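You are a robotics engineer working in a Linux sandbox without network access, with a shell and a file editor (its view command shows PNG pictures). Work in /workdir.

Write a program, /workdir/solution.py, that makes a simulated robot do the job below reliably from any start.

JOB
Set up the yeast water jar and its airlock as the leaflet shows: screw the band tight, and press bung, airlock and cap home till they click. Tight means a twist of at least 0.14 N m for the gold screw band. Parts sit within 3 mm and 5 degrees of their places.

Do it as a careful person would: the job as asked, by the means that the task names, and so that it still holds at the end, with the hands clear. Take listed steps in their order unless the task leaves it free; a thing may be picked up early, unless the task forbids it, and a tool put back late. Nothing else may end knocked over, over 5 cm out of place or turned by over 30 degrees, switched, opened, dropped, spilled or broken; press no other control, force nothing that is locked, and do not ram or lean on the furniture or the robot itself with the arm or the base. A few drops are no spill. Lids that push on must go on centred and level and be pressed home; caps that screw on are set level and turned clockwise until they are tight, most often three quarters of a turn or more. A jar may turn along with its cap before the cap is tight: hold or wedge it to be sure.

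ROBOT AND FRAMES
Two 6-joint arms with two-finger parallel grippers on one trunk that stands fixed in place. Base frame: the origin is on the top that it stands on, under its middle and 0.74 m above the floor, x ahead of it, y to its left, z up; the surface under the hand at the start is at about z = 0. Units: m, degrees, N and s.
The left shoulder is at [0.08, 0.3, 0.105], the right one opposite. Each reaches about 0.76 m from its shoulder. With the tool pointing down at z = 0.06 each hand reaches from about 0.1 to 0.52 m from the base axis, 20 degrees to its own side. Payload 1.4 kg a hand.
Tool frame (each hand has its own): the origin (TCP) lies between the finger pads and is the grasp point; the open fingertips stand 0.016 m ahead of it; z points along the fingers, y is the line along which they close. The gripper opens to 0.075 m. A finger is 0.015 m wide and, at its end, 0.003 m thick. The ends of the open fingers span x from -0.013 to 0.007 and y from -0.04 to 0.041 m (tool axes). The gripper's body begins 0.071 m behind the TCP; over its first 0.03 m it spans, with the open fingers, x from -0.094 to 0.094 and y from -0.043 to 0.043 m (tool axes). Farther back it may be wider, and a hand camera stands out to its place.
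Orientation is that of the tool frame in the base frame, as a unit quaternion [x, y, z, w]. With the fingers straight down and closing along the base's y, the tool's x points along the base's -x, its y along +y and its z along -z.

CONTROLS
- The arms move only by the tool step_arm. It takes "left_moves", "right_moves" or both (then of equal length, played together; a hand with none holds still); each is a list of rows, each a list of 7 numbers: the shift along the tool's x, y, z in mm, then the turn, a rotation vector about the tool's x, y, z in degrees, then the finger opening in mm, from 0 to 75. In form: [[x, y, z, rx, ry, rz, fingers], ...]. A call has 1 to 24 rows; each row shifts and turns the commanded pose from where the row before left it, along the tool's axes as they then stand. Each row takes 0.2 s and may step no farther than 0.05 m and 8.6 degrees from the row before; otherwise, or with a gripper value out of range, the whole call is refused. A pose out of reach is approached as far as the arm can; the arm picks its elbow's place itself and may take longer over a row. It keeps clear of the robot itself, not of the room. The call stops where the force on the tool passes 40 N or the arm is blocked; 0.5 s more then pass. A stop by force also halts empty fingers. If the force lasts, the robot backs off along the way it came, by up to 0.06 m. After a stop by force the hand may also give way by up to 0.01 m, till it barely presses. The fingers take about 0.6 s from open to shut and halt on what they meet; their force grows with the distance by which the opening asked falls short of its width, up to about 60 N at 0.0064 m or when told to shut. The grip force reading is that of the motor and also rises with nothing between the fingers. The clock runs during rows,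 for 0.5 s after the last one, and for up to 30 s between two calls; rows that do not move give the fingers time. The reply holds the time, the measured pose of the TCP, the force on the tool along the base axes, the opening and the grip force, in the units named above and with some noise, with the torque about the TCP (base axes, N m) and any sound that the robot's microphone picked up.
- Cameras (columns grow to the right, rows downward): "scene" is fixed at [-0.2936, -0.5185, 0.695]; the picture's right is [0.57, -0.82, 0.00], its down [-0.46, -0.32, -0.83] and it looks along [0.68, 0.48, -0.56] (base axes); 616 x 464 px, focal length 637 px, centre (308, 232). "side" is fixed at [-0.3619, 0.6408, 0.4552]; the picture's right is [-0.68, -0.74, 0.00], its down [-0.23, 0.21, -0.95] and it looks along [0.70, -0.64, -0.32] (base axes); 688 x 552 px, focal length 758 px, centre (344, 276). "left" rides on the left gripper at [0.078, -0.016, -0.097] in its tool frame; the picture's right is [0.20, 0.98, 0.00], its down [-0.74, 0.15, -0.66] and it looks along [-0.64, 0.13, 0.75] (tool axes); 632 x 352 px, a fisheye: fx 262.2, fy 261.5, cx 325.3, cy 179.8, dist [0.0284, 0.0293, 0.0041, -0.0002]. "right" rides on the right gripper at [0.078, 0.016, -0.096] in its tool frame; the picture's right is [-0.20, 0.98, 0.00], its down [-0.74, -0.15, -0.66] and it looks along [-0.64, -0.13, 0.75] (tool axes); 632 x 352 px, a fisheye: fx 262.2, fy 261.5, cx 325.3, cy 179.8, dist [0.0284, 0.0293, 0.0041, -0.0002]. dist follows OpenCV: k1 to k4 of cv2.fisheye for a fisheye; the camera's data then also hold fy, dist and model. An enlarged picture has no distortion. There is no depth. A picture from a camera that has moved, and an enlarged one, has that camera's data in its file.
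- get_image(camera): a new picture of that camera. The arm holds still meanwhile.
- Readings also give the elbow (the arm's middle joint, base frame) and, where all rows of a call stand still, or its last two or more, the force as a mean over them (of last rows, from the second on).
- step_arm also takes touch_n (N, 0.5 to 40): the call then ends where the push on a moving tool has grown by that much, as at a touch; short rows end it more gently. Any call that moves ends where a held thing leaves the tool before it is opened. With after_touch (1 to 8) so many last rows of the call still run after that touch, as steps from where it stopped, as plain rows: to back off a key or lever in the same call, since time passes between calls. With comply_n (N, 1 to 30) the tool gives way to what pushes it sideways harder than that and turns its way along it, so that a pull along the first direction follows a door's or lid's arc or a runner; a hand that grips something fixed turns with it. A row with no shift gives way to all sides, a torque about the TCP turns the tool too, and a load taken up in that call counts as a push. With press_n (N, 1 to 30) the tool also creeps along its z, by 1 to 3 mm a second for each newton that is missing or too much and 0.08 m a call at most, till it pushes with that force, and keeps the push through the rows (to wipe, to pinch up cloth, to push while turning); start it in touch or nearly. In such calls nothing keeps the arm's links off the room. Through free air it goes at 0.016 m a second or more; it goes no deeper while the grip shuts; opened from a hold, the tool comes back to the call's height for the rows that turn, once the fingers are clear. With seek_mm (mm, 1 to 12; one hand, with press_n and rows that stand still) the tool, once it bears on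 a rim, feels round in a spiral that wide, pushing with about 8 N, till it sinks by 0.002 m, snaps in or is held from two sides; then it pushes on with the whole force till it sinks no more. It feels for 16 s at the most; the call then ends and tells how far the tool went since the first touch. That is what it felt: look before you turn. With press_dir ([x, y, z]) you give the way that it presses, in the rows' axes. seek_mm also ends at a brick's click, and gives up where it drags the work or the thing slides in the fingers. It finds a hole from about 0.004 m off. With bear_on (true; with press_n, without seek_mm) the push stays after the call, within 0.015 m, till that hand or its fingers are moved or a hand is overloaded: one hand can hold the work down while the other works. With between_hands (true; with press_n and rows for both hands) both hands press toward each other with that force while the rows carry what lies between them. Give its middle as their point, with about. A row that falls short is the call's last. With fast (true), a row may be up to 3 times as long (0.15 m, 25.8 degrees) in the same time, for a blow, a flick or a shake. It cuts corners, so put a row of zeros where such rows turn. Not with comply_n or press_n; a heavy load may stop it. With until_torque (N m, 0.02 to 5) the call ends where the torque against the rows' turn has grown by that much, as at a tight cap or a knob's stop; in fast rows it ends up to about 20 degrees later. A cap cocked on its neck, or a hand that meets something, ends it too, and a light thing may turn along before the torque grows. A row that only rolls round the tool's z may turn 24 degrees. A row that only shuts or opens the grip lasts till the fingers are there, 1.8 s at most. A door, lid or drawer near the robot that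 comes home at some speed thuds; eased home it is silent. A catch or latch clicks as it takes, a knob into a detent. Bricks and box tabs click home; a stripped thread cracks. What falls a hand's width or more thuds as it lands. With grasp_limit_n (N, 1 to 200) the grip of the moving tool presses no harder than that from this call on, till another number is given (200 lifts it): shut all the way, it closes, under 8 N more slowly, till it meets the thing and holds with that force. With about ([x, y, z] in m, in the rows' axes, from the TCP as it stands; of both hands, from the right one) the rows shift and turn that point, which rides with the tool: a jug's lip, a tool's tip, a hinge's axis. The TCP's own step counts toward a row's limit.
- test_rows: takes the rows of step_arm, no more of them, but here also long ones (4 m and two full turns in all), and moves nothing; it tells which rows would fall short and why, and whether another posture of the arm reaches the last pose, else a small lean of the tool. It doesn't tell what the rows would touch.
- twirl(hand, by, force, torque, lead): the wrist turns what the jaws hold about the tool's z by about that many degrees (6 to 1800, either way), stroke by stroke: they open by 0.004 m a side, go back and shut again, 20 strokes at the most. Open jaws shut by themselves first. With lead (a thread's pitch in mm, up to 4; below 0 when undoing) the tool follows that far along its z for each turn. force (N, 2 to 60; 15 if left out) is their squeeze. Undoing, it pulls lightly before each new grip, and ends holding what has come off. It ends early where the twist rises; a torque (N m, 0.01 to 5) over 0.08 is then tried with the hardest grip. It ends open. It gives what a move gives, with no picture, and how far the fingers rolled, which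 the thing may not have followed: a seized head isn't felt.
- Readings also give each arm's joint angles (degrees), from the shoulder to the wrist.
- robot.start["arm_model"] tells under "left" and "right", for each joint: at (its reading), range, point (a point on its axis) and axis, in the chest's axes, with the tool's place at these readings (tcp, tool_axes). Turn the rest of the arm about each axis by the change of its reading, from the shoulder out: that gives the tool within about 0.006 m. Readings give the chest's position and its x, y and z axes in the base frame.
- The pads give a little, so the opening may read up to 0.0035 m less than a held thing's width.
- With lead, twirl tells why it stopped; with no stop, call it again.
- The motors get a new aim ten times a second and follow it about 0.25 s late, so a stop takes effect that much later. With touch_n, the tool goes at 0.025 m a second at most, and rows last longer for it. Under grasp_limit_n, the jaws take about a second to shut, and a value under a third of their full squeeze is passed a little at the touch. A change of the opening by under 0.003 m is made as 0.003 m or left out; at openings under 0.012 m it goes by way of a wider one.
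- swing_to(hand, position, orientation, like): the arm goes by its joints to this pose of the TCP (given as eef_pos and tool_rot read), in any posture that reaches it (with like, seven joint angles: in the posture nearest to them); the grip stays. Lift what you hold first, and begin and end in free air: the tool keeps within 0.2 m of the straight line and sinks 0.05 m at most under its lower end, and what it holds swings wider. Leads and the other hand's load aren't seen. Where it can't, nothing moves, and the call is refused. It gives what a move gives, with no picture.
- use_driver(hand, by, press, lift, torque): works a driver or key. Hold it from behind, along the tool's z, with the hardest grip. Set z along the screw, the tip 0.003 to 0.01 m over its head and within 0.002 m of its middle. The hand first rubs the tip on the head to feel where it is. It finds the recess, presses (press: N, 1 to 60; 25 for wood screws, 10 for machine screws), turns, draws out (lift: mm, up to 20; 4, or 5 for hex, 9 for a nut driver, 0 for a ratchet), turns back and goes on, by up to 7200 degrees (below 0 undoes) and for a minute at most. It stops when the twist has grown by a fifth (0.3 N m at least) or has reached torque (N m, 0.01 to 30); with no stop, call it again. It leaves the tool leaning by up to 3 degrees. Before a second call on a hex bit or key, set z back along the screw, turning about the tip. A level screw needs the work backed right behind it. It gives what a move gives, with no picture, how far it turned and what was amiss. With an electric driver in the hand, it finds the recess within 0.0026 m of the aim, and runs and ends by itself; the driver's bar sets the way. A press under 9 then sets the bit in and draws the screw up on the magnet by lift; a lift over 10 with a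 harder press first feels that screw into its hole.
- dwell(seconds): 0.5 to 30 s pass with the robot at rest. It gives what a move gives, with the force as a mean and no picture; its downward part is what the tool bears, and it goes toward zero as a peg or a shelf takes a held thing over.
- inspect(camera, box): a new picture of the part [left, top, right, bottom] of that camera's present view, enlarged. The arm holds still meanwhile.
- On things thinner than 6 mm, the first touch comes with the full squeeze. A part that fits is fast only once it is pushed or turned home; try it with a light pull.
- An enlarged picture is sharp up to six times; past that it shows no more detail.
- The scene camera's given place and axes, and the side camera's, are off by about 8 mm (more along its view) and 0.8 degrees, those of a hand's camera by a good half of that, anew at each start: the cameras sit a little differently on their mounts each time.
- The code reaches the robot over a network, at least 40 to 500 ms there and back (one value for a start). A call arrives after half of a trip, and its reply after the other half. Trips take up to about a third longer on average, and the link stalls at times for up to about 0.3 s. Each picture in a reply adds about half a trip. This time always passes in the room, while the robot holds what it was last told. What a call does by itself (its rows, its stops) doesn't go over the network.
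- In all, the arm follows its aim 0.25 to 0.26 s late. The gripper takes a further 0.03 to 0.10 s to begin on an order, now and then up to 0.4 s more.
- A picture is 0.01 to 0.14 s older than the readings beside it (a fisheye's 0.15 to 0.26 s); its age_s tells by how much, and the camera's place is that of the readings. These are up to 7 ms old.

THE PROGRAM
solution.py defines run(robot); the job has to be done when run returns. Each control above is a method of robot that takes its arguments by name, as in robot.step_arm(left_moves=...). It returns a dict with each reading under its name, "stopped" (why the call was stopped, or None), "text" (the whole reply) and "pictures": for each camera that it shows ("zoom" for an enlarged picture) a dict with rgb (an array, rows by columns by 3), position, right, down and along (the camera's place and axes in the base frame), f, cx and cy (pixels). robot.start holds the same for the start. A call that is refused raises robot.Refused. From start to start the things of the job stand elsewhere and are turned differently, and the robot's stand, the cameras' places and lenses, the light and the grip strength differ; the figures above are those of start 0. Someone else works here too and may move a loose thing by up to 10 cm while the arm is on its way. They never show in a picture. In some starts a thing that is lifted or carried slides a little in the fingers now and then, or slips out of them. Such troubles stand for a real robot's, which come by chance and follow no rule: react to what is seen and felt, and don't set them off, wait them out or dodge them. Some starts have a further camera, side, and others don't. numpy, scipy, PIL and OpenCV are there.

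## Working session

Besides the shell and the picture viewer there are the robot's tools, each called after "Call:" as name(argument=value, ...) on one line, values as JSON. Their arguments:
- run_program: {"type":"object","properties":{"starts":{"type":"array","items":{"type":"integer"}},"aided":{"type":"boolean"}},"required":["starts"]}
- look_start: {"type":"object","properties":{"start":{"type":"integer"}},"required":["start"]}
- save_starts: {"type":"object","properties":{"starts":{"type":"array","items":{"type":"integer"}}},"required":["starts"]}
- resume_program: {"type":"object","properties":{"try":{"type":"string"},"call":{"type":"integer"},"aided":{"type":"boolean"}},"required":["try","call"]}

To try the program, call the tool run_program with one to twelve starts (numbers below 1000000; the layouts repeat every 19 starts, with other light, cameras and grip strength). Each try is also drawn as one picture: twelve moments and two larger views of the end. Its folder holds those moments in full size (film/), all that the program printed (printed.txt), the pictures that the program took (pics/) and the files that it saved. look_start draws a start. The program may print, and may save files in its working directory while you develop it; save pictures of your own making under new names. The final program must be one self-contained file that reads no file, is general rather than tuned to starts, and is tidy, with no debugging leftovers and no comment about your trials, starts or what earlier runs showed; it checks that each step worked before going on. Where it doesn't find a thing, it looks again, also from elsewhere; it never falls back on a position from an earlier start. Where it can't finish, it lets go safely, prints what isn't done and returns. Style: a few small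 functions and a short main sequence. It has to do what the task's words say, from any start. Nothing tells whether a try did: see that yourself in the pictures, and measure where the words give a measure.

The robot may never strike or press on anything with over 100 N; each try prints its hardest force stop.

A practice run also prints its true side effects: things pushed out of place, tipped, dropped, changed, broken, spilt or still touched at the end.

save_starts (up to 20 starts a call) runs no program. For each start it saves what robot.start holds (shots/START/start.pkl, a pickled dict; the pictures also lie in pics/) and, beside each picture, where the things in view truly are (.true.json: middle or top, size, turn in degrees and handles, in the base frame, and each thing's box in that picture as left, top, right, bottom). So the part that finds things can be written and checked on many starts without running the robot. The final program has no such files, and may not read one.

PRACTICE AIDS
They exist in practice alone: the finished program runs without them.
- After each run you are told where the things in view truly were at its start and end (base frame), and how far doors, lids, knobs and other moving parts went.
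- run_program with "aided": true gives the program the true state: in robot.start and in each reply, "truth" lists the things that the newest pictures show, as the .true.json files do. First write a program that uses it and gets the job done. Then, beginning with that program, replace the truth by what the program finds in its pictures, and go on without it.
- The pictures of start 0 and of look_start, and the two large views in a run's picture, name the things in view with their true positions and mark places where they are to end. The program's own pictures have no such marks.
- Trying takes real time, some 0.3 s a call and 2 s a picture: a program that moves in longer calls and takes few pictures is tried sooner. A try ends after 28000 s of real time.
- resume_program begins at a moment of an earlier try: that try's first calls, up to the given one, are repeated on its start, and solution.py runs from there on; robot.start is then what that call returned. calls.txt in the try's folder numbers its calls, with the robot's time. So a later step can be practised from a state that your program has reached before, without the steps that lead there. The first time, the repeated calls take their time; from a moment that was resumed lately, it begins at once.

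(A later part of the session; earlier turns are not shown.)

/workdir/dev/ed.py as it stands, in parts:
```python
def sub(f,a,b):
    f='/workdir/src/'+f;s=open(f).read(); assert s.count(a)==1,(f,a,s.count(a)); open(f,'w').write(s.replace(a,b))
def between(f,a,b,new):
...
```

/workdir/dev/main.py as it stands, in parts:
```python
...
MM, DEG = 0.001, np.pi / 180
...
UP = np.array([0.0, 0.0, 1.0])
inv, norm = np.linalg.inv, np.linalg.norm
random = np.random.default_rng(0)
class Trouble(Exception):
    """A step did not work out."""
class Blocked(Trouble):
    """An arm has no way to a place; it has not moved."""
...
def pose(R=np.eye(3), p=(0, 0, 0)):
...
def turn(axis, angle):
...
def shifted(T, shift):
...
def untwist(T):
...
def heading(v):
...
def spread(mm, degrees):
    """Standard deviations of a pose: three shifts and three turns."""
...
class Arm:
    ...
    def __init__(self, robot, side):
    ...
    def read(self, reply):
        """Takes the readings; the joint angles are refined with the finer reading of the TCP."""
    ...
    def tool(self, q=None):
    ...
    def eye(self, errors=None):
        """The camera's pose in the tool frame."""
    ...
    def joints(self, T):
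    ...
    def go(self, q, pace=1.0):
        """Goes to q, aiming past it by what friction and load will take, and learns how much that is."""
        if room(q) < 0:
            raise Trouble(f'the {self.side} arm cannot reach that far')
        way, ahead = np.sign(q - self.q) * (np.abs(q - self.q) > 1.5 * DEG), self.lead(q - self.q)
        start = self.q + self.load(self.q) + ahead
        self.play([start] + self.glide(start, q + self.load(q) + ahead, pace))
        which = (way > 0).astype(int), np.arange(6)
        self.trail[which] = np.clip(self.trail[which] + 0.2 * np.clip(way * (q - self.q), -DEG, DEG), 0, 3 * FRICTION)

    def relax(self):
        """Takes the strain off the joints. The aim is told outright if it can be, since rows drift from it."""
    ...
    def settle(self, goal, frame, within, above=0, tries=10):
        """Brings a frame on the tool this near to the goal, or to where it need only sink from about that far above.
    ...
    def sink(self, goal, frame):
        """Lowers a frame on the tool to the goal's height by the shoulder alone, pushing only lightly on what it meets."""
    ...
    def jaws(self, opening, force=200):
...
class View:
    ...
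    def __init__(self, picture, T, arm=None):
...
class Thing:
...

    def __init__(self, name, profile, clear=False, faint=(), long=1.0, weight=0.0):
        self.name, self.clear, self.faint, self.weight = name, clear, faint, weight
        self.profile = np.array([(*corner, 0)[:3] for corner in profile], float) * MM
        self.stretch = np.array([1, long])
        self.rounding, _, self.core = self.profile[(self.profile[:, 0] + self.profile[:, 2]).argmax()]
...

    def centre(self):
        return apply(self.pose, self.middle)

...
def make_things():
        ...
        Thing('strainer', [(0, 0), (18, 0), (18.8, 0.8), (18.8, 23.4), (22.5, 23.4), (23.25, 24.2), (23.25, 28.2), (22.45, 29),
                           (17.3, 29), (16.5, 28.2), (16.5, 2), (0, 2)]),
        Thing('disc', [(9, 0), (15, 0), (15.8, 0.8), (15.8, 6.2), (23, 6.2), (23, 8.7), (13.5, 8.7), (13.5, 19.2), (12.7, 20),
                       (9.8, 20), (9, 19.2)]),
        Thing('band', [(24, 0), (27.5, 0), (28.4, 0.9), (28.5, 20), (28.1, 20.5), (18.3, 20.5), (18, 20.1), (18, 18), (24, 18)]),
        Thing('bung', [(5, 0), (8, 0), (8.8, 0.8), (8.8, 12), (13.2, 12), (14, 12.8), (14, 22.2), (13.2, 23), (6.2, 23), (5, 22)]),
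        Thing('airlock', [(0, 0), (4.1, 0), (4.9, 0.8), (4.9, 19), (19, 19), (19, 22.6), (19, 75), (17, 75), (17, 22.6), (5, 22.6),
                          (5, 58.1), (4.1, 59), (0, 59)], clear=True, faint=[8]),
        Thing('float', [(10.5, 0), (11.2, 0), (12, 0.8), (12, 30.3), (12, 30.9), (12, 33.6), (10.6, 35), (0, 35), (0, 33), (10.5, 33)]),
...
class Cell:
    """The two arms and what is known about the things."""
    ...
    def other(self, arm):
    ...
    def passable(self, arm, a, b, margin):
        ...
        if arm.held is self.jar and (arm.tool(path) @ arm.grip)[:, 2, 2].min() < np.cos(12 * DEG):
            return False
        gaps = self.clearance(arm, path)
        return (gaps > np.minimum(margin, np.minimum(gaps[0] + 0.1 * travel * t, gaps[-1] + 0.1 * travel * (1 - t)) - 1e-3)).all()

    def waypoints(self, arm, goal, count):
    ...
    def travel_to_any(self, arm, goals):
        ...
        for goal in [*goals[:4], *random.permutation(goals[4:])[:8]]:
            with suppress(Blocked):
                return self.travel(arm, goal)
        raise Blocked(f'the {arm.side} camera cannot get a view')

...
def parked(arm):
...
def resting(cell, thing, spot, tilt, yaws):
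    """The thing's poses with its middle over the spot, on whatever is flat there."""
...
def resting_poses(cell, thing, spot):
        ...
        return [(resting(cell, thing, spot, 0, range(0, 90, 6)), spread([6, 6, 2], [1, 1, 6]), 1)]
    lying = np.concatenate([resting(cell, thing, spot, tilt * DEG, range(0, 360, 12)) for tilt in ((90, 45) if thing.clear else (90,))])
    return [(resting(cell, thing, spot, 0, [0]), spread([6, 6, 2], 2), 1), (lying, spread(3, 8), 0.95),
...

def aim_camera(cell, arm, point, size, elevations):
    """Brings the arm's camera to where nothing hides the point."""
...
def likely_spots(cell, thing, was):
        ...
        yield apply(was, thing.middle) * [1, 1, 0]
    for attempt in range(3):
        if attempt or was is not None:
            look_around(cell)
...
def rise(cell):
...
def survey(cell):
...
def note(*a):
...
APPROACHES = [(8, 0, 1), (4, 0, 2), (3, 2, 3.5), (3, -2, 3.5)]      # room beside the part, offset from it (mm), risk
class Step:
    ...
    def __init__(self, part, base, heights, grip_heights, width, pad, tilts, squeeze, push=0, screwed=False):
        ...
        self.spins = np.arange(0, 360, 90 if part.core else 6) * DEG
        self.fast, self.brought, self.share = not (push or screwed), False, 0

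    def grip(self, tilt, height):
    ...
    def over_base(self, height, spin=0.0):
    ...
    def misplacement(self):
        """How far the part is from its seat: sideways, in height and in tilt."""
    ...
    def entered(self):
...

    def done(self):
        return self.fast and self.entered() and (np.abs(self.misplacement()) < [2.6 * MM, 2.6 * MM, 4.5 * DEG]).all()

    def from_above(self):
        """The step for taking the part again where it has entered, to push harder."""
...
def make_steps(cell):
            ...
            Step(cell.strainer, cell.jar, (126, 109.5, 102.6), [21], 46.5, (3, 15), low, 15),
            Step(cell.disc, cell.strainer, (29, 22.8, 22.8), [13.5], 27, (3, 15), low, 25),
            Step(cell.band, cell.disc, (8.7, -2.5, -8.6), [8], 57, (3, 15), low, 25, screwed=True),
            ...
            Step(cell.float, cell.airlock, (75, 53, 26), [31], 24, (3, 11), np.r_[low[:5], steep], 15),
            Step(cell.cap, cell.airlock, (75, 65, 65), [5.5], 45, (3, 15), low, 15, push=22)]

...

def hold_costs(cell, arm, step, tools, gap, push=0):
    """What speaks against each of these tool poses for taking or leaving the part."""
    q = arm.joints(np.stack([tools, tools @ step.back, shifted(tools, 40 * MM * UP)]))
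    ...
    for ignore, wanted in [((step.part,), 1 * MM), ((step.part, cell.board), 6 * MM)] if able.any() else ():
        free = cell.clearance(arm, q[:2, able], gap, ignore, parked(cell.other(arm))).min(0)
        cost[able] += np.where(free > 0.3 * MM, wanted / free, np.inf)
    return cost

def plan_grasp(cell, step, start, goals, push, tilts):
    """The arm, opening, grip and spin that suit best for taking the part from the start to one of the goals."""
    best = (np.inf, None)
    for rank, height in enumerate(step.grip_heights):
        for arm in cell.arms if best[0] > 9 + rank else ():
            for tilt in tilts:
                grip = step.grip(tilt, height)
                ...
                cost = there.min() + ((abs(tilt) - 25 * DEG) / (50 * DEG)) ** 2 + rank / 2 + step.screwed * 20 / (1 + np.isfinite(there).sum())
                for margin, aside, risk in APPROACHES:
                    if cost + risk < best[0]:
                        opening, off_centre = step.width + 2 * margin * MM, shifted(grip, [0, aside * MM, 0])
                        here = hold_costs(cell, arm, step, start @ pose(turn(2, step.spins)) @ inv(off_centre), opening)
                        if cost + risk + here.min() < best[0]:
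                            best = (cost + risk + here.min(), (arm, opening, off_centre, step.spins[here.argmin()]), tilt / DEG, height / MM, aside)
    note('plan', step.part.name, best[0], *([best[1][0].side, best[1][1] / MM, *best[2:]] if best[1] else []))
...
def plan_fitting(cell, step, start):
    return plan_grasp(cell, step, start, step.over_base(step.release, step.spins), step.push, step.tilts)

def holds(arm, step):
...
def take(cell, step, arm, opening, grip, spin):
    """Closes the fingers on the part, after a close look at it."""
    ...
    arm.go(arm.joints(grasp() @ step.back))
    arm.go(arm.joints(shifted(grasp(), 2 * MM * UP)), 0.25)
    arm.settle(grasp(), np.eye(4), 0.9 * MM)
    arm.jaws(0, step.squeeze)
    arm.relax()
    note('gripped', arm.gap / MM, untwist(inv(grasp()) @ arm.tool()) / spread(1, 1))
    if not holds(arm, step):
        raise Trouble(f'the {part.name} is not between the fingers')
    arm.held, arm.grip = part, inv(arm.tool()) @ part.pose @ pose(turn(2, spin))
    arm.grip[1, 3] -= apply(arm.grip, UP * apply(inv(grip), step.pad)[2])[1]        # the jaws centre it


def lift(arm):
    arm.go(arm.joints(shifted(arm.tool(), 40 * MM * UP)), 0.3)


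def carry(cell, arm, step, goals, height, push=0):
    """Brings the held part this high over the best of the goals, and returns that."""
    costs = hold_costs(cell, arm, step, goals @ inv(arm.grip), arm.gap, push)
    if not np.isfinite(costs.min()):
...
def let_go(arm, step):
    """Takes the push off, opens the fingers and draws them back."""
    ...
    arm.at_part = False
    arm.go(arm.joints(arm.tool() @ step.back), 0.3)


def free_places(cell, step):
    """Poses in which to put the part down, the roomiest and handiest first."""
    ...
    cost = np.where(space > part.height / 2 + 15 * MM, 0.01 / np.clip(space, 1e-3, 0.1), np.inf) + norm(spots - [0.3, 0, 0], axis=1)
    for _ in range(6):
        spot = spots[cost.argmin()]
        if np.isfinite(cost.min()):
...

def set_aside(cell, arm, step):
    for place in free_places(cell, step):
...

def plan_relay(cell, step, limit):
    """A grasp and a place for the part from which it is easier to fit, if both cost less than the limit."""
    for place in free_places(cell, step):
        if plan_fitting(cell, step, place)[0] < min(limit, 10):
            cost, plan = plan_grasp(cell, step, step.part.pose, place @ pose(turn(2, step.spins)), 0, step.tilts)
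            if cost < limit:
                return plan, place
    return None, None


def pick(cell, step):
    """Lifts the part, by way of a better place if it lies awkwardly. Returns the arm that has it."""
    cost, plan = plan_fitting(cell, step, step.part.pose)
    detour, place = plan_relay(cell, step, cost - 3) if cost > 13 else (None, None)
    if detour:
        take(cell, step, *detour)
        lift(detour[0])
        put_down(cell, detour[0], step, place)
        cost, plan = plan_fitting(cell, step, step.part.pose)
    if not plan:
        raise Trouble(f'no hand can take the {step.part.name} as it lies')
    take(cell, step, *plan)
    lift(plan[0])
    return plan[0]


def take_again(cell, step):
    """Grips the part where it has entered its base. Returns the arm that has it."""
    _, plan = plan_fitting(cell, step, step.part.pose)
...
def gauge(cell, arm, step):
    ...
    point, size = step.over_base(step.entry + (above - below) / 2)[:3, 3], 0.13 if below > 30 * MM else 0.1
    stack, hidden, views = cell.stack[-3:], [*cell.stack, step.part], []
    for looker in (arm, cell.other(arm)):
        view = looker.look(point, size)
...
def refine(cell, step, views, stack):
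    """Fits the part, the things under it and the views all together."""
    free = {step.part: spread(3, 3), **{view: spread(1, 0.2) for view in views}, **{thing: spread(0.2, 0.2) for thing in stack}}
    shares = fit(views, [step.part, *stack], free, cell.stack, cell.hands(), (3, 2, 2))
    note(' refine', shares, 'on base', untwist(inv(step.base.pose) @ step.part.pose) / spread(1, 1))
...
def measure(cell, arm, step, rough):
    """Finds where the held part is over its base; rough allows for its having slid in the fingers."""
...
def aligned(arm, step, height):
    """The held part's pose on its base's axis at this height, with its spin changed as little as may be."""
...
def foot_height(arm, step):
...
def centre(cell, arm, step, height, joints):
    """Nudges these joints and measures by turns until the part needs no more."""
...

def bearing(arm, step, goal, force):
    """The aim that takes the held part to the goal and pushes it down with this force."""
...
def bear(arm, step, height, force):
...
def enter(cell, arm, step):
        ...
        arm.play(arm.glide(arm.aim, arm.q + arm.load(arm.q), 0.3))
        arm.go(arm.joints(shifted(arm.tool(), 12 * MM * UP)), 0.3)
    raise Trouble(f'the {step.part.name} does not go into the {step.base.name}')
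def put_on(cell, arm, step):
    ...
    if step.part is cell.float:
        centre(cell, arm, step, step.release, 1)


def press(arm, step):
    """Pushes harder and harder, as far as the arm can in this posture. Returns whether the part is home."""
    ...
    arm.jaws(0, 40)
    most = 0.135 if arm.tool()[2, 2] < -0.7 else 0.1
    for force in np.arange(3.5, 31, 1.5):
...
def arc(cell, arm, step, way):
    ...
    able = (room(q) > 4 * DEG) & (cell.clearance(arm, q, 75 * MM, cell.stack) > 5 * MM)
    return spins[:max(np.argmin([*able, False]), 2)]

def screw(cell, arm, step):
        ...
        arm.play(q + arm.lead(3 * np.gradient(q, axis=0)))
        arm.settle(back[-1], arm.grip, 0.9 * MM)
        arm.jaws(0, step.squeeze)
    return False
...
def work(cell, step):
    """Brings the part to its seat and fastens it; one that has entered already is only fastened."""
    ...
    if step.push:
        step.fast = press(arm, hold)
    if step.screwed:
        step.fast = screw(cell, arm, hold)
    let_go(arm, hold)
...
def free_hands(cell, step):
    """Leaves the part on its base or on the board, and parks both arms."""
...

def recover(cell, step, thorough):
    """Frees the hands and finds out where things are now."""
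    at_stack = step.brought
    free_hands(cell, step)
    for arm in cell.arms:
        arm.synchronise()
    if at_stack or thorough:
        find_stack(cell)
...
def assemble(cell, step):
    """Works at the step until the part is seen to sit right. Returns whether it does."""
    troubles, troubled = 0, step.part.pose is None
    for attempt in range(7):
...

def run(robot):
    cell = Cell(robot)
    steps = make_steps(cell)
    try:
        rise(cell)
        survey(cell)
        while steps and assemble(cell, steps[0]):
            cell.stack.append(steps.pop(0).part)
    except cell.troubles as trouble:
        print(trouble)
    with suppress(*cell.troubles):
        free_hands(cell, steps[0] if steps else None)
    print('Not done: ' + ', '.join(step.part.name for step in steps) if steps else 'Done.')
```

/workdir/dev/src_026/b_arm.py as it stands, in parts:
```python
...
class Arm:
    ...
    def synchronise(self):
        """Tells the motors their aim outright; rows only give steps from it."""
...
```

View /tmp/m.png

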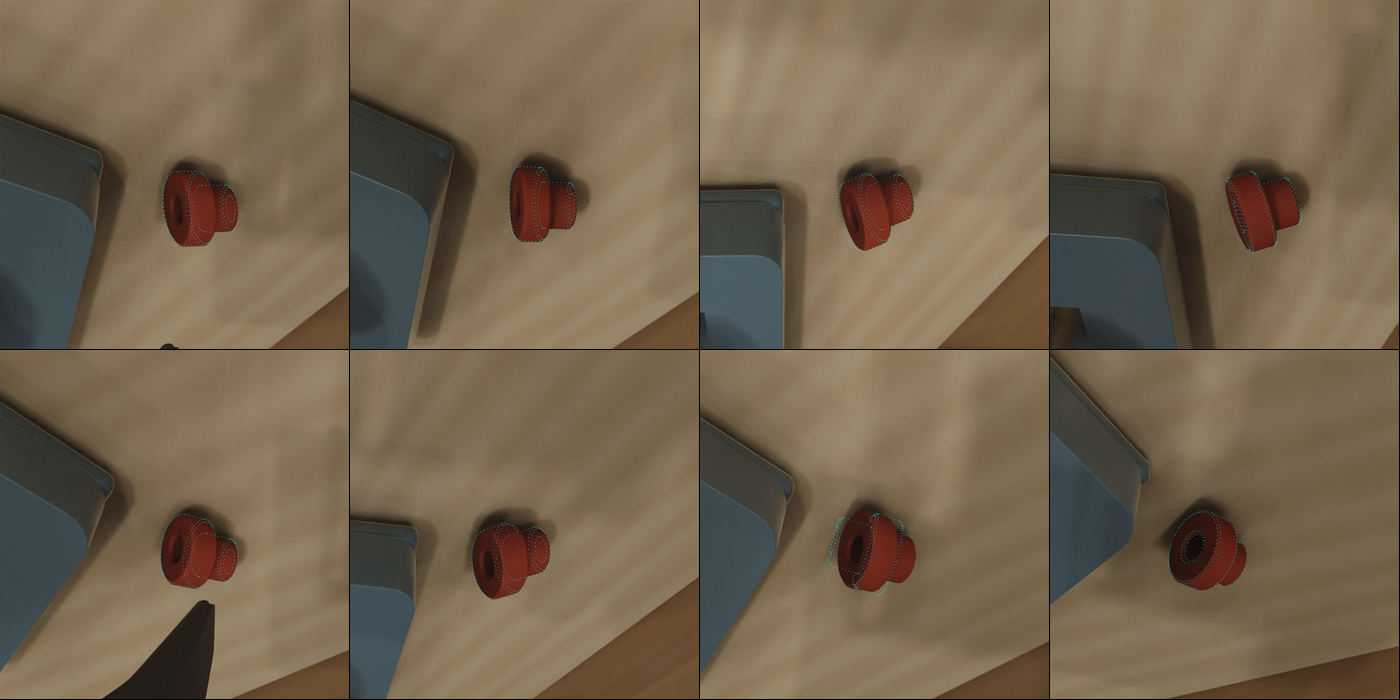

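```bash
cd /workdir; for p in jar strainer disc band bung airlock float cap; do echo -n "$p: "; for d in runs/027*; do awk -v p=$p '/^CHECKPOINT/{c=$2} c==p&&/^gripped/{printf "%s ",$2}' $d/log.txt; done; echo; done; cd dev; python3 - <<'E'
from ed import *
# ---- resting tilts
sub('c_see.py','''    def __init__(self, name, profile, clear=False, faint=(), long=1.0, weight=0.0):
        self.name, self.clear, self.faint, self.weight = name, clear, faint, weight
''','''    def __init__(self, name, profile, clear=False, faint=(), leans=(90,), long=1.0, weight=0.0):
        self.name, self.clear, self.faint, self.weight = name, clear, faint, weight
        self.leans = np.array(leans) * DEG          # the tilts at which it rests when it has fallen over
''')
f='d_cell.py'
sub(f,'(16.5, 2), (0, 2)]),','(16.5, 2), (0, 2)], leans=[79]),')
sub(f,'(9.8, 20), (9, 19.2)]),','(9.8, 20), (9, 19.2)], leans=[37, 132]),')
sub(f,'(13.2, 23), (6.2, 23), (5, 22)]),','(13.2, 23),\n                       (6.2, 23), (5, 22)], leans=[67, 90]),')
sub(f,'clear=True, faint=[8]),','clear=True, faint=[8], leans=[90, 45]),')
between('e_find.py','    lying = np.concatenate','def aim_camera','''    lying = [(resting(cell, thing, spot, tilt, range(0, 360, 12)), spread(3, 8), 0.95) for tilt in thing.leans]
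    return [(resting(cell, thing, spot, 0, [0]), spread([6, 6, 2], 2), 1), *lying,
            (resting(cell, thing, spot, np.pi, [0]), spread([6, 6, 2], 2), 0.8)]


''')
sub('b_arm.py',"raise Trouble(f'the {self.side} arm cannot reach that far')","raise Blocked(f'the {self.side} arm cannot reach that far')")
# ---- steps
f='f_pick.py'
sub(f,'self.fast, self.brought, self.share = not (push or screwed), False, 0','self.fast, self.clicked, self.brought, self.share, self.troubles = not (push or screwed), False, False, 0, 0')
between(f,'    def done(self)','    def from_above','''    def in_place(self):
        return self.fast and self.entered() and (self.clicked or (np.abs(self.misplacement()) < [2.8 * MM, 2.8 * MM, 4.5 * DEG]).all())

    def done(self):
        """Whether the part is in its place, or else sunk in its base beyond the fingers' reach."""
        return self.in_place() or self.entered() and self.seat + self.misplacement()[1] + self.part.height < self.entry

    def seated(self):
        """The part's pose on its seat: level, and centred if it has snapped in."""
        T = inv(self.base.pose) @ self.part.pose
        return self.over_base(self.seat) @ pose(turn(2, heading(T[:3, 0])), T[:3, 3] * [1, 1, 0] * (not self.push))

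    def from_any_side(self):
        """The step for taking the part where it lies awkwardly."""
        step = copy(self)
        step.pad, step.tilts = np.array([0, 0, 11]) * MM, np.arange(-130, 131, 10) * DEG
        return step

''')
sub(f,'(29, 22.8, 22.8), [13.5]','(29, 22.8, 22.8), [15]')
sub(f,'(75, 65, 65), [5.5]','(75, 65, 65), [6.5]')
sub(f,'''def hold_costs(cell, arm, step, tools, gap, push=0):
    """What speaks against each of these tool poses for taking or leaving the part."""''','''def hold_costs(cell, arm, step, tools, gap, push=0, leeway=0):
    """What speaks against each of these tool poses for taking or leaving the part."""''')
sub(f,'parked(cell.other(arm))).min(0)\n','parked(cell.other(arm))).min(0) + leeway\n')
sub(f,'''    """The arm, opening, grip and spin that suit best for taking the part from the start to one of the goals."""
''','''    """The arm, opening, grip and spin that suit best for taking the part from the start to one of the goals.
    The more has gone wrong, the more is left to chance, so as to try other ways."""
''')
sub(f,'''                for margin, aside, risk in APPROACHES:
''','''                cost += random.uniform(0, 2 * step.troubles)
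                for margin, aside, risk in APPROACHES:
''')
sub(f,'''                        if cost + risk + here.min() < best[0]:
''','''                        here += random.uniform(0, step.troubles, len(here))
                        if cost + risk + here.min() < best[0]:
''')
between(f,'def plan_grasp','    """The arm','def plan_grasp(cell, step, start, goals, push):\n')
sub(f,'for tilt in tilts:','for tilt in step.tilts:')
sub(f,'step.spins), step.push, step.tilts)','step.spins), step.push)')
between(f,'    arm.go(arm.joints(shifted(grasp(), 2 * MM','    arm.grip[1, 3] -=','''    arm.go(arm.joints(shifted(grasp(), 6 * MM * UP)), 0.25)
    arm.settle(grasp(), np.eye(4), 0.6 * MM, above=5.5 * MM)
    arm.sink(shifted(grasp(), 0.8 * MM * UP), np.eye(4))
    note('sunk', untwist(inv(grasp()) @ arm.tool()) / spread(1, 1), (arm.tool() - grasp())[:3, 3] / MM)
    arm.jaws(0, step.squeeze)
    arm.grip = inv(arm.tool()) @ part.pose @ pose(turn(2, spin))
''')
sub(f,'''# the jaws centre it
''','''# the jaws centre it
    arm.relax()
    note('gripped', arm.gap / MM, untwist(inv(grasp()) @ arm.tool()) / spread(1, 1))
    if not holds(arm, step):
        raise Trouble(f'the {part.name} is not between the fingers')
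    arm.held = part
''')
sub(f,'goals @ inv(arm.grip), arm.gap, push)','goals @ inv(arm.grip), step.width + 8 * MM, push, leeway=3 * MM)')
sub(f,'''    arm.go(arm.joints(arm.tool() @ step.back), 0.3)
''','''    with suppress(Blocked):
        arm.go(arm.joints(arm.tool() @ step.back), 0.3)
''')
between(f,'    for _ in range(6):\n        spot = spots','def set_aside','''    best = []
    while len(best) < 6 and np.isfinite(cost.min()):
        best.append(spots[cost.argmin()])
        cost[norm(spots - best[-1], axis=1) < 0.07] = np.inf
    standing = [resting(cell, part, spot, 0, [0]) for spot in best if part is not cell.airlock]
    lying = [resting(cell, part, spot, part.leans[0], range(0, 360, 45)) for spot in best if part is not cell.jar]
    return [place for places in standing + lying for place in places]


def put_down(cell, arm, step, place):
    goal = carry(cell, arm, step, place @ pose(turn(2, step.spins)), 15 * MM)
    arm.settle(goal, arm.grip, 2 * MM, above=10 * MM)
    arm.sink(shifted(goal, -2 * MM * UP), arm.grip)
    let_go(arm, step)
    step.part.pose = goal


''')
between(f,'def plan_relay','def take_again','''def plan_relay(cell, step, limit):
    """A grasp and a place for the part from which it is easier to fit, if both cost less than the limit."""
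    for place in free_places(cell, step):
        if plan_fitting(cell, step, place)[0] < min(limit, 10 + step.troubles):
            cost, plan = plan_grasp(cell, step.from_any_side(), step.part.pose, place @ pose(turn(2, step.spins)), 0)
            if cost < limit:
                return plan, place
    return None, None


def pick(cell, step):
    """Lifts the part, by way of a better place if it lies awkwardly. Returns the arm that has it."""
    cost, plan = plan_fitting(cell, step, step.part.pose)
    detour, place = plan_relay(cell, step, cost - 3) if cost > 13 + step.troubles else (None, None)
    if detour:
        take(cell, step, *detour)
        lift(detour[0])
        put_down(cell, detour[0], step, place)
        _, plan = plan_fitting(cell, step, step.part.pose)
    plan = plan or plan_fitting(cell, step.from_any_side(), step.part.pose)[1]
    if not plan:
        raise Trouble(f'no hand can take the {step.part.name} as it lies')
    take(cell, step, *plan)
    lift(plan[0])
    return plan[0]


''')
# ---- placing
f='g_place.py'
sub(f,'''    stack, hidden, views = cell.stack[-3:], [*cell.stack, step.part], []
''','''    stack, hidden, views = cell.stack[-4 if cell.float in cell.stack else -3:], [*cell.stack, step.part], []
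''')
sub(f,'''    """Fits the part, the things under it and the views all together."""
    free = {step.part: spread(3, 3), **{view: spread(1, 0.2) for view in views}, **{thing: spread(0.2, 0.2) for thing in stack}}
''','''    """Fits the part, the views and those things under it that have play all together."""
    free = {step.part: spread(3, 3), **{view: spread(1, 0.2) for view in views}}
    free.update({thing: spread([0.2, 0.2, 0.01], [0.01, 0.01, 0.2]) for thing in stack if thing is cell.float or cell.bung not in cell.stack})
''')
between(f,'def centre(','def bearing(','''def centre(cell, arm, step, height, above=0):
    """Moves and measures by turns until the part needs hardly any more."""
    for count in range(4):
        if arm.settle(aligned(arm, step, height), arm.grip, 0.4 * MM, above) < 0.8 * MM or count == 3:
            return
        measure(cell, arm, step, False)


''')
sub(f,'def bearing(arm, step, goal, force):','def bearing(arm, goal, force):')
s=open('/workdir/src/'+f).read().replace('bearing(arm, step, ','bearing(arm, ');open('/workdir/src/'+f,'w').write(s)
between(f,'    for attempt in range(3):\n        hover','        arm.go(arm.joints(shifted(arm.tool(), 12','''    for _ in range(3):
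        measure(cell, arm, step, True)
        centre(cell, arm, step, step.entry, above=9 * MM)
        arm.sink(step.over_base(step.entry - 3 * MM), arm.grip)
        note('dip', (inv(step.base.pose) @ arm.tool() @ arm.grip)[:3, 3] / MM, step.entry / MM, arm.force)
        for force in (0, 2):
            bear(arm, step, step.release, force)
            if foot_height(arm, step) < step.entry - 3.5 * MM:
                break
        measure(cell, arm, step, False)
        if step.entered():
            return
''')
sub(f,'centre(cell, arm, step, step.release, 1)','centre(cell, arm, step, step.release)')
sub(f,'''    return spins[:max(np.argmin([*able, False]), 2)]''','''    able[:able[:6].argmax()] = True
    return spins[:max(np.argmin([*able, False]), 2)]''')
sub(f,'''        arm.settle(back[-1], arm.grip, 0.9 * MM)
''','''        arm.relax()
        arm.settle(back[-1], arm.grip, 0.9 * MM)
''')
f='h_main.py'
sub(f,'''        step.fast = press(arm, hold)
    if step.screwed:
''','''        step.fast, step.clicked = press(arm, hold), arm.snapped
    if step.screwed and upright(arm):
''')
sub('g_place.py','most = 0.135 if arm.tool()[2, 2] < -0.7 else 0.1','most = 0.135 if upright(arm) else 0.1')
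sub('g_place.py','def press(arm','''def upright(arm):
    return arm.tool()[2, 2] < -0.7


def press(arm''')
sub(f,'''def recover(cell, step, thorough):
    """Frees the hands and finds out where things are now."""
    at_stack = step.brought
    free_hands(cell, step)
    for arm in cell.arms:
        arm.synchronise()
''','''def recover(cell, step):
    """Frees the hands and finds out where things are now."""
    at_stack, thorough = step.brought, step.troubles > 1
    free_hands(cell, step)
''')
between(f,'    troubles, troubled = 0','    return False\n\n\ndef run','''    troubled = step.part.pose is None
    for _ in range(8):
        try:
            if troubled:
                recover(cell, step)
            troubled = cell.searching = False
            if not step.done():
                work(cell, step)
            if step.done():
                return True
        except cell.troubles as trouble:
            print(f'{step.part.name}: {trouble}')
            note('TROUBLE', step.part.name, trouble)
            step.troubles, troubled = step.troubles + 1, True
''')
between(f,'def run(robot)',None,'''def run(robot):
    cell = Cell(robot)
    steps = make_steps(cell)
    step, undone = steps[0], [step.part.name for step in steps]
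    try:
        rise(cell)
        survey(cell)
        for step in steps:
            if not assemble(cell, step):
                break
            if step.in_place():
                undone.remove(step.part.name)
            step.part.pose = step.seated()
            cell.stack.append(step.part)
    except cell.troubles as trouble:
        print(trouble)
    with suppress(*cell.troubles):
        free_hands(cell, step)
    print('Not done: ' + ', '.join(undone) if undone else 'Done.')
''')
E
../build.sh; python3 lint.py main.py
```

```text
jar: 57.9 58.0 58.0 57.8 57.8 58.2 57.8 57.8 57.8 58.3 58.2 58.2 58.2 57.8 
strainer: 45.1 45.5 44.5 44.2 44.8 44.8 45.6 45.1 45.0 45.4 45.0 45.6 44.4 44.3 
disc: 25.9 35.9 36.9 25.5 25.8 35.7 25.8 25.7 25.6 25.6 25.4 26.0 25.7 25.8 25.9 
band: 56.2 56.2 56.0 56.3 56.2 56.2 55.9 55.9 56.0 56.0 55.9 56.0 55.9 55.9 55.9 55.7 55.7 56.0 55.9 55.6 56.1 56.2 55.9 
bung: 24.3 23.9 24.4 22.0 24.3 22.6 23.9 22.7 23.7 24.3 23.7 24.0 
airlock: 36.5 37.3 36.2 36.7 36.7 36.4 37.4 37.4 37.4 36.8 37.3 36.9 36.3 37.2 36.7 37.1 37.2 37.2 37.3 37.0 
float: 23.7 23.7 23.5 23.3 23.7 23.6 23.5 37.5 37.5 37.5 37.5 36.5 37.2 23.7 23.7 
cap: 43.8 43.4 43.5 44.2 44.2 43.7 43.4 43.7 43.8 44.5 44.1 43.9 44.4 43.8 
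unused globals {'run'}
```

```bash
cd /workdir; wc -l src/*; cat build.sh; cat src/a_geom* src/b_arm*
```

```text
   86 src/a_geom.py
  252 src/b_arm.py
  224 src/c_see.py
  188 src/d_cell.py
  266 src/e_find.py
  245 src/f_pick.py
  190 src/g_place.py
  109 src/h_main.py
 1560 total
#!/bin/bash
cd /workdir/src; cat [a-z]_*.py > /workdir/dev/main.py
"""Sets up the yeast water jar and its airlock.

The hand cameras find the parts by colour and measure them by fitting outlines. The stand serves
as a gauge for the arms' reading errors. One arm carries a part while the other watches from the
side. Lengths are in metres and angles in radians, except in the tables of shapes (mm).
"""
from contextlib import suppress
from copy import copy

import cv2
import numpy as np
from scipy.optimize import least_squares
from scipy.spatial.transform import Rotation

MM, DEG = 0.001, np.pi / 180
BOARD_TOP = 12 * MM
UP = np.array([0.0, 0.0, 1.0])
inv, norm = np.linalg.inv, np.linalg.norm
random = np.random.default_rng(0)


class Trouble(Exception):
    """A step did not work out."""


class Blocked(Trouble):
    """An arm has no way to a place; it has not moved."""


# ---------------------------------------------------------------- poses

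def pose(R=np.eye(3), p=(0, 0, 0)):
    T = np.zeros(np.broadcast_shapes(np.shape(R)[:-2], np.shape(p)[:-1]) + (4, 4))
    T[..., :3, :3], T[..., :3, 3], T[..., 3, 3] = R, p, 1
    return T


def turn(axis, angle):
    R, i, j = np.zeros(np.shape(angle) + (3, 3)), (axis + 1) % 3, (axis + 2) % 3
    R[..., axis, axis], R[..., i, i], R[..., j, j] = 1, np.cos(angle), np.cos(angle)
    R[..., j, i], R[..., i, j] = np.sin(angle), -np.sin(angle)
    return R


def aimed(heading, tilt):
    """Tool axes that point down, tilted toward the heading, with the jaws closing level."""
    return turn(2, heading) @ turn(1, np.pi - np.asarray(tilt))


def apply(T, points):
    return points @ T[..., :3, :3].swapaxes(-1, -2) + (T[:3, 3] if T.ndim == 2 else T[..., None, :3, 3])


def shifted(T, shift):
    return pose(T[..., :3, :3], T[..., :3, 3] + shift)


def twist(x):
    return pose(Rotation.from_rotvec(x[3:]).as_matrix(), x[:3])


def untwist(T):
    return np.concatenate([T[..., :3, 3], Rotation.from_matrix(T[..., :3, :3]).as_rotvec()], -1)


def unit(v):
    return v / np.maximum(norm(v, axis=-1, keepdims=True), 1e-12)


def heading(v):
    return np.arctan2(v[..., 1], v[..., 0])


def wrap(angle, period=2 * np.pi):
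    return (angle + period / 2) % period - period / 2


def grid(*axes):
    return np.stack(np.meshgrid(*axes, indexing='ij'), -1).reshape(-1, len(axes))


def spread(mm, degrees):
    """Standard deviations of a pose: three shifts and three turns."""
    return np.r_[np.ones(3) * mm * MM, np.ones(3) * degrees * DEG]


# ---------------------------------------------------------------- the arm

LINKS = np.array([[0, 0, 0], [20, 0, 0], [0, 0, 264], [-60, 0, 245], [0, 0, 74], [0, 0, 0], [44, 0, 166.3]]) * MM
AXES = [2, 1, 1, 1, 0, 2]
LIMITS = np.array([[-140, -88, 2, -88, -88, -118], [140, 118, 175, 88, 88, 118]]) * DEG
STIFFNESS = np.array([80, 80, 80, 10, 10, 10])
FRICTION = np.array([0.5, 1.0, 1.0, 1.0, 0.8, 0.75]) * DEG     # how far a moving joint trails its aim
KICK = np.array([0.9, 1.8, 1.5, 1.5, 1.3, 1.2]) * DEG          # the one-row pulse that just frees it
BACKLASH = np.array([0.15, 0.05, 0.03, 0.03, 0.08, 0.08]) * DEG
SAG = np.array([0, 0.05, 0.1, 0.2, 0.7, 0.6]) * DEG            # unread bend per N m
MASSES = [(1, 1.2, [0, 0, 0.13]), (2, 1.0, [-0.03, 0, 0.12]), (3, 0.75, [0, 0, 0.054]), (5, 0.7, [0.014, 0, 0.076])]
# What calibration finds: the base's pose, the joints' zeros, their sag and the camera's mount.
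ERROR_SPREAD = np.r_[spread(6, 1), np.full(6, 2 * DEG), 0.6 * SAG + 1e-6, spread(4, 0.5)]


def chain(q, base):
    """The frames of the six joints and of the tool."""
    frames = [base]
    for i in range(6):
        frames.append(frames[-1] @ pose(turn(AXES[i], q[..., i]), LINKS[i]))
    return frames[1:] + [frames[-1] @ pose(p=LINKS[6])]


def solve_joints(T, base):
    T = inv(base) @ T
    wrist = T[..., :3, 3] - T[..., :3, :3] @ LINKS[6]
    R = turn(2, -heading(wrist)) @ T[..., :3, :3]
    pitch = wrap(np.arctan2(R[..., 0, 2], R[..., 2, 2]) - 2.4) + 2.4
    r = norm(wrist[..., :2], axis=-1) - LINKS[1, 0] - LINKS[4, 2] * np.sin(pitch)
    z = wrist[..., 2] - LINKS[4, 2] * np.cos(pitch)
    upper, fore = norm(LINKS[2]), norm(LINKS[3])
    bend = np.arccos(np.clip((r * r + z * z - upper ** 2 - fore ** 2) / (2 * upper * fore), -1, 1))
    shoulder = np.arctan2(r, z) - np.arctan2(fore * np.sin(bend), upper + fore * np.cos(bend))
    elbow = np.where(bend > 0.2, bend - np.arctan2(LINKS[3, 0], LINKS[3, 2]), -1)
    return np.stack([heading(wrist), shoulder, elbow, pitch - shoulder - elbow,
                     -np.arcsin(R[..., 1, 2].clip(-1, 1)), np.arctan2(R[..., 1, 0], R[..., 1, 1])], -1)


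def room(q):
    """How far the joints are from their limits."""
    return np.minimum(q - LIMITS[0], LIMITS[1] - q).min(-1)


def jacobian(frames, point):
    axes = np.stack([F[..., :3, a] for F, a in zip(frames, AXES)], -2)
    arms = np.stack([point - F[..., :3, 3] for F in frames[:6]], -2)
    return np.concatenate([np.cross(axes, arms), axes], -1).swapaxes(-1, -2)


def weight_torques(q, base):
    frames = chain(q, base)
    return sum(-9.81 * kg * (np.arange(6) <= link) * jacobian(frames, (frames[link] @ [*at, 1])[..., :3])[..., 2, :]
               for link, kg, at in MASSES)


class Arm:
    """One arm. Joint angles are as the motors read them; poses are where the tool truly is."""

    def __init__(self, robot, side):
        self.robot, self.side, self.sign = robot, side, 1 if side == 'left' else -1
        self.mirror = np.where([1, 0, 0, 0, 1, 1], -self.sign, 1)
        self.base = pose(p=[0.06, 0.3 * self.sign, 0.105])
        self.errors, self.slack, self.q = np.zeros(24), np.zeros(6), None
        self.kick, self.trail = np.array([KICK, KICK]), np.array([FRICTION, FRICTION])
        self.held, self.grip, self.opening, self.wood = None, None, 75 * MM, None
        self.snapped = self.at_part = False
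        self.read(robot.start)
        self.aim = self.q.copy()
        self.lens = robot.start['pictures'][side]
        self.mount = inv(chain(self.q, self.base)[6]) @ camera_pose(self.lens)

    def read(self, reply):
        """Takes the readings; the joint angles are refined with the finer reading of the TCP."""
        get = lambda name: np.array(reply[f'{self.side}_{name}'], float)
        q = (np.delete(get('joint angles'), 2) - [0, 0, 0, 0, 90, 0]) * DEG * self.mirror
        frames = chain(q, self.base)
        J = jacobian(frames, frames[6][:3, 3])[:3]
        self.moved_to(q + J.T @ np.linalg.solve(J @ J.T + 0.02 * np.eye(3), get('eef_pos') - frames[6][:3, 3]))
        self.gap, self.force, self.torque, self.reply = float(get('finger_gap')), get('contact_force'), get('wrist_torque'), reply
        self.snapped |= any(line.startswith('heard') and ('snap' in line or 'click' in line) for line in reply['text'].splitlines())

    def moved_to(self, q):
        if self.q is not None:
            self.slack = np.clip(self.slack + q - self.q, -BACKLASH, BACKLASH)
        self.q = q

    def bend(self, q, errors):
        return errors[6:12] + (SAG + errors[12:18]) * weight_torques(q, self.base)

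    def frames(self, q=None, errors=None, slack=None):
        q, errors = self.q if q is None else q, self.errors if errors is None else errors
        slack = self.slack if slack is None else slack
        return chain(q - slack + self.bend(q, errors), self.base @ twist(errors[:6]))

    def tool(self, q=None):
        return self.frames(q)[6]

    def eye(self, errors=None):
        """The camera's pose in the tool frame."""
        return self.mount @ twist((self.errors if errors is None else errors)[18:])

    def joints(self, T):
        q = solve_joints(T, self.base @ twist(self.errors[:6]))
        return q + self.slack - self.bend(q - self.errors[6:12], self.errors)

    def yielding(self, q, force, point):
        """How far past q to aim, so that the tool exerts this force at the point (tool frame)."""
        frames = self.frames(q)
        return np.asarray(force) @ jacobian(frames, (frames[6] @ [*point, 1])[..., :3])[..., :3, :] / STIFFNESS

    def overreach(self, q, aim):
        return norm((self.tool(aim) - self.tool(q))[..., :3, 3], axis=-1)

    def rows(self, start, aims):
        tools = chain(np.vstack([start, aims]), self.base)[6]
        return untwist(inv(tools[:-1]) @ tools[1:]) / spread(1, 1)

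    def send(self, aims, **options):
        """Plays joint aims, one a row. Returns why it stopped, if it did."""
        aims = np.clip(aims, LIMITS[0] + 0.5 * DEG, LIMITS[1] - 0.5 * DEG)
        aims = np.vstack([self.glide(a, b) for a, b in zip([self.aim, *aims], aims)])
        for part in np.split(aims, range(24, len(aims), 24)):
            rows = np.c_[self.rows(self.aim, part), np.full(len(part), self.opening / MM)]
            reply = self.robot.step_arm(**{f'{self.side}_moves': rows.tolist()}, **options)
            self.read(reply)
            self.aim = part[-1]
            stop = reply['stopped'] or ('out of reach' if 'out of reach' in reply['text'] else None)
            if stop:
                self.aim = self.q.copy()
                return stop

    def glide(self, start, aim, pace=1.0):
        """Aims from the one to the other, easing in and out."""
        size = np.abs(self.rows(start, np.linspace(start, aim, 21)[1:]))
        count = 20 * max(norm(size[:, :3], axis=1).max() / 45, norm(size[:, 3:], axis=1).max() / 8) / pace
        steps = np.ones(int(np.ceil(count)) + 1 if count > 1 else 1)
        steps[[0, -1]] = 0.5
        return list(start + (aim - start) * (np.cumsum(steps) / steps.sum())[:, None])

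    def load(self, q):
        return self.yielding(q, UP * self.held.weight, apply(self.grip, self.held.middle)) if self.held else 0 * q

    def play(self, aims):
        """Like send, but a stop means trouble."""
        stop = self.send(aims)
        if stop:
            raise Trouble(f'the {self.side} arm stopped: {stop}')

    def lead(self, change):
        """How far to aim ahead of joints that are to move by this much."""
        return np.where(change > 0, self.trail[1], self.trail[0]) * np.clip(change / (0.5 * DEG), -1, 1)

    def go(self, q, pace=1.0):
        """Goes to q, aiming past it by what friction and load will take, and learns how much that is."""
        if room(q) < 0:
            raise Blocked(f'the {self.side} arm cannot reach that far')
        way, ahead = np.sign(q - self.q) * (np.abs(q - self.q) > 1.5 * DEG), self.lead(q - self.q)
        start = self.q + self.load(self.q) + ahead
        self.play([start] + self.glide(start, q + self.load(q) + ahead, pace))
        which = (way > 0).astype(int), np.arange(6)
        self.trail[which] = np.clip(self.trail[which] + 0.2 * np.clip(way * (q - self.q), -DEG, DEG), 0, 3 * FRICTION)

    def relax(self):
        """Takes the strain off the joints. The aim is told outright if it can be, since rows drift from it."""
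        aim = self.q + self.load(self.q)
        T, like = chain(aim, self.base)[6], np.insert(aim * self.mirror / DEG + [0, 0, 0, 0, 90, 0], 2, 0)
        try:
            self.read(self.robot.swing_to(hand=self.side, position=T[:3, 3].tolist(), like=like.tolist(),
                                          orientation=Rotation.from_matrix(T[:3, :3]).as_quat().tolist()))
            self.aim = aim
        except self.robot.Refused:
            self.play([aim])

    def nudge(self, step):
        """Moves the joints by small steps with one short pulse each, and learns the pulses' size."""
        way = np.sign(step) * (np.abs(step) > 0.04 * DEG)
        which, before, rest = ((way > 0).astype(int), np.arange(6)), self.q, self.q + step + self.load(self.q)
        self.play([rest, rest + way * self.kick[which], rest])
        short = np.abs(way) * (np.abs(step) - way * (self.q - before))
        stuck = np.abs(way) * (way * (self.q - before) < 0.03 * DEG)
        self.kick[which] = np.clip(self.kick[which] + np.clip(0.5 * short, -0.3 * DEG, 0.2 * DEG) + 0.15 * DEG * stuck, KICK / 2, 1.7 * KICK)

    def correction(self, goal, frame):
        """The joint steps that bring a frame on the tool to the goal, sparing the big joints if it can,
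        and the shift that each step gives."""
        frames = self.frames()
        now, weight = frames[6] @ frame, np.r_[1, 1, 1, 0.025, 0.025, 0.025]
        error = weight * np.r_[goal[:3, 3] - now[:3, 3], untwist(goal @ inv(now))[3:]]
        for used in ([0, 1, 0, 1, 1, 1], 1):
            J = weight[:, None] * jacobian(frames, now[:3, 3]) * used
            step = np.linalg.solve(J.T @ J + 1e-5 * np.eye(6), J.T @ error)
            if norm(J @ step - error) < 0.6 * MM:
                break
        return step, J

    def settle(self, goal, frame, within, above=0, tries=10):
        """Brings a frame on the tool this near to the goal, or to where it need only sink from about that far above.
        Returns how far off it was."""
        misses = []
        for _ in range(tries):
            step, J = self.correction(goal, frame)
            step[1] += above / J[2, 1]
            step[1] *= abs(J[2, 1] * step[1]) > 0.45 * above
            misses.append(norm(J @ step))
            if misses[-1] < within:
                break
            if np.abs(step).max() > 1.5 * DEG:
                self.go(self.q + step, 0.2)
            else:
                self.nudge(step)
        return misses[0]

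    def sink(self, goal, frame):
        """Lowers a frame on the tool to the goal's height by the shoulder alone, pushing only lightly on what it meets."""
        place = lambda: (self.tool() @ frame)[:3, 3]
        swing = lambda: (goal[2, 3] - place()[2]) / jacobian(self.frames(), place())[2, 1]
        start, lead, most = self.q + self.load(self.q), 0.4 * DEG, swing() + 1.6 * DEG
        while swing() > 0 and lead < most:
            lead += np.clip(0.6 * swing(), 0.2 * DEG, 0.8 * DEG)
            self.play([start + lead * (np.arange(6) == 1)])

    def jaws(self, opening, force=200):
        self.opening = min(opening, 75 * MM)
        self.send([self.aim], grasp_limit_n=force)

    def look(self, point=None, size=None):
        """A picture from the hand camera; with a point, enlarged to a field of that size around it."""
        self.relax()
        if point is None:
            picture = self.robot.get_image(camera=self.side)['pictures'][self.side]
        else:
            whole = View(self.lens, self.tool() @ self.eye())
            half = max(53, whole.f[0] * size / norm(point - whole.pose[:3, 3]) / 2)
            middle = np.clip(whole.project(point), 30, whole.size - 30)
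            box = np.r_[np.maximum(middle - half, 0), np.minimum(middle + half, whole.size)]
            picture = self.robot.inspect(camera=self.side, box=box.astype(int).tolist())['pictures']['zoom']
        self.moved_to(solve_joints(camera_pose(picture) @ inv(self.mount), self.base))
        return View(picture, self.tool() @ self.eye(), self)


def hand_distance(points, gap):
    """Roughly how far points in the tool frame lie outside the gripper."""
    x, y, z = points[..., 0] / MM, np.abs(points[..., 1]) / MM, points[..., 2] / MM
    half = gap / 2 / MM
    outer = half + np.maximum(3 + 0.15 * (16 - z), 6 - 0.32 * z)
    slope = np.minimum(0.77 * (-4 - x) - 0.63 * (16 - z), z + 40 + 0.3 * np.minimum(-50 - x, 50))
    pieces = [(x - 7, slope, -94 - x, z - 16, -62 - z, half - y, y - outer),
              (x - 7, -94 - x, z + 58, -88 - z, y - 45),
              (np.hypot(x + 44, y) - 30, z + 80, -200 - z)]
    return MM * np.min([np.max(np.broadcast_arrays(*piece), 0) for piece in pieces], 0)
```

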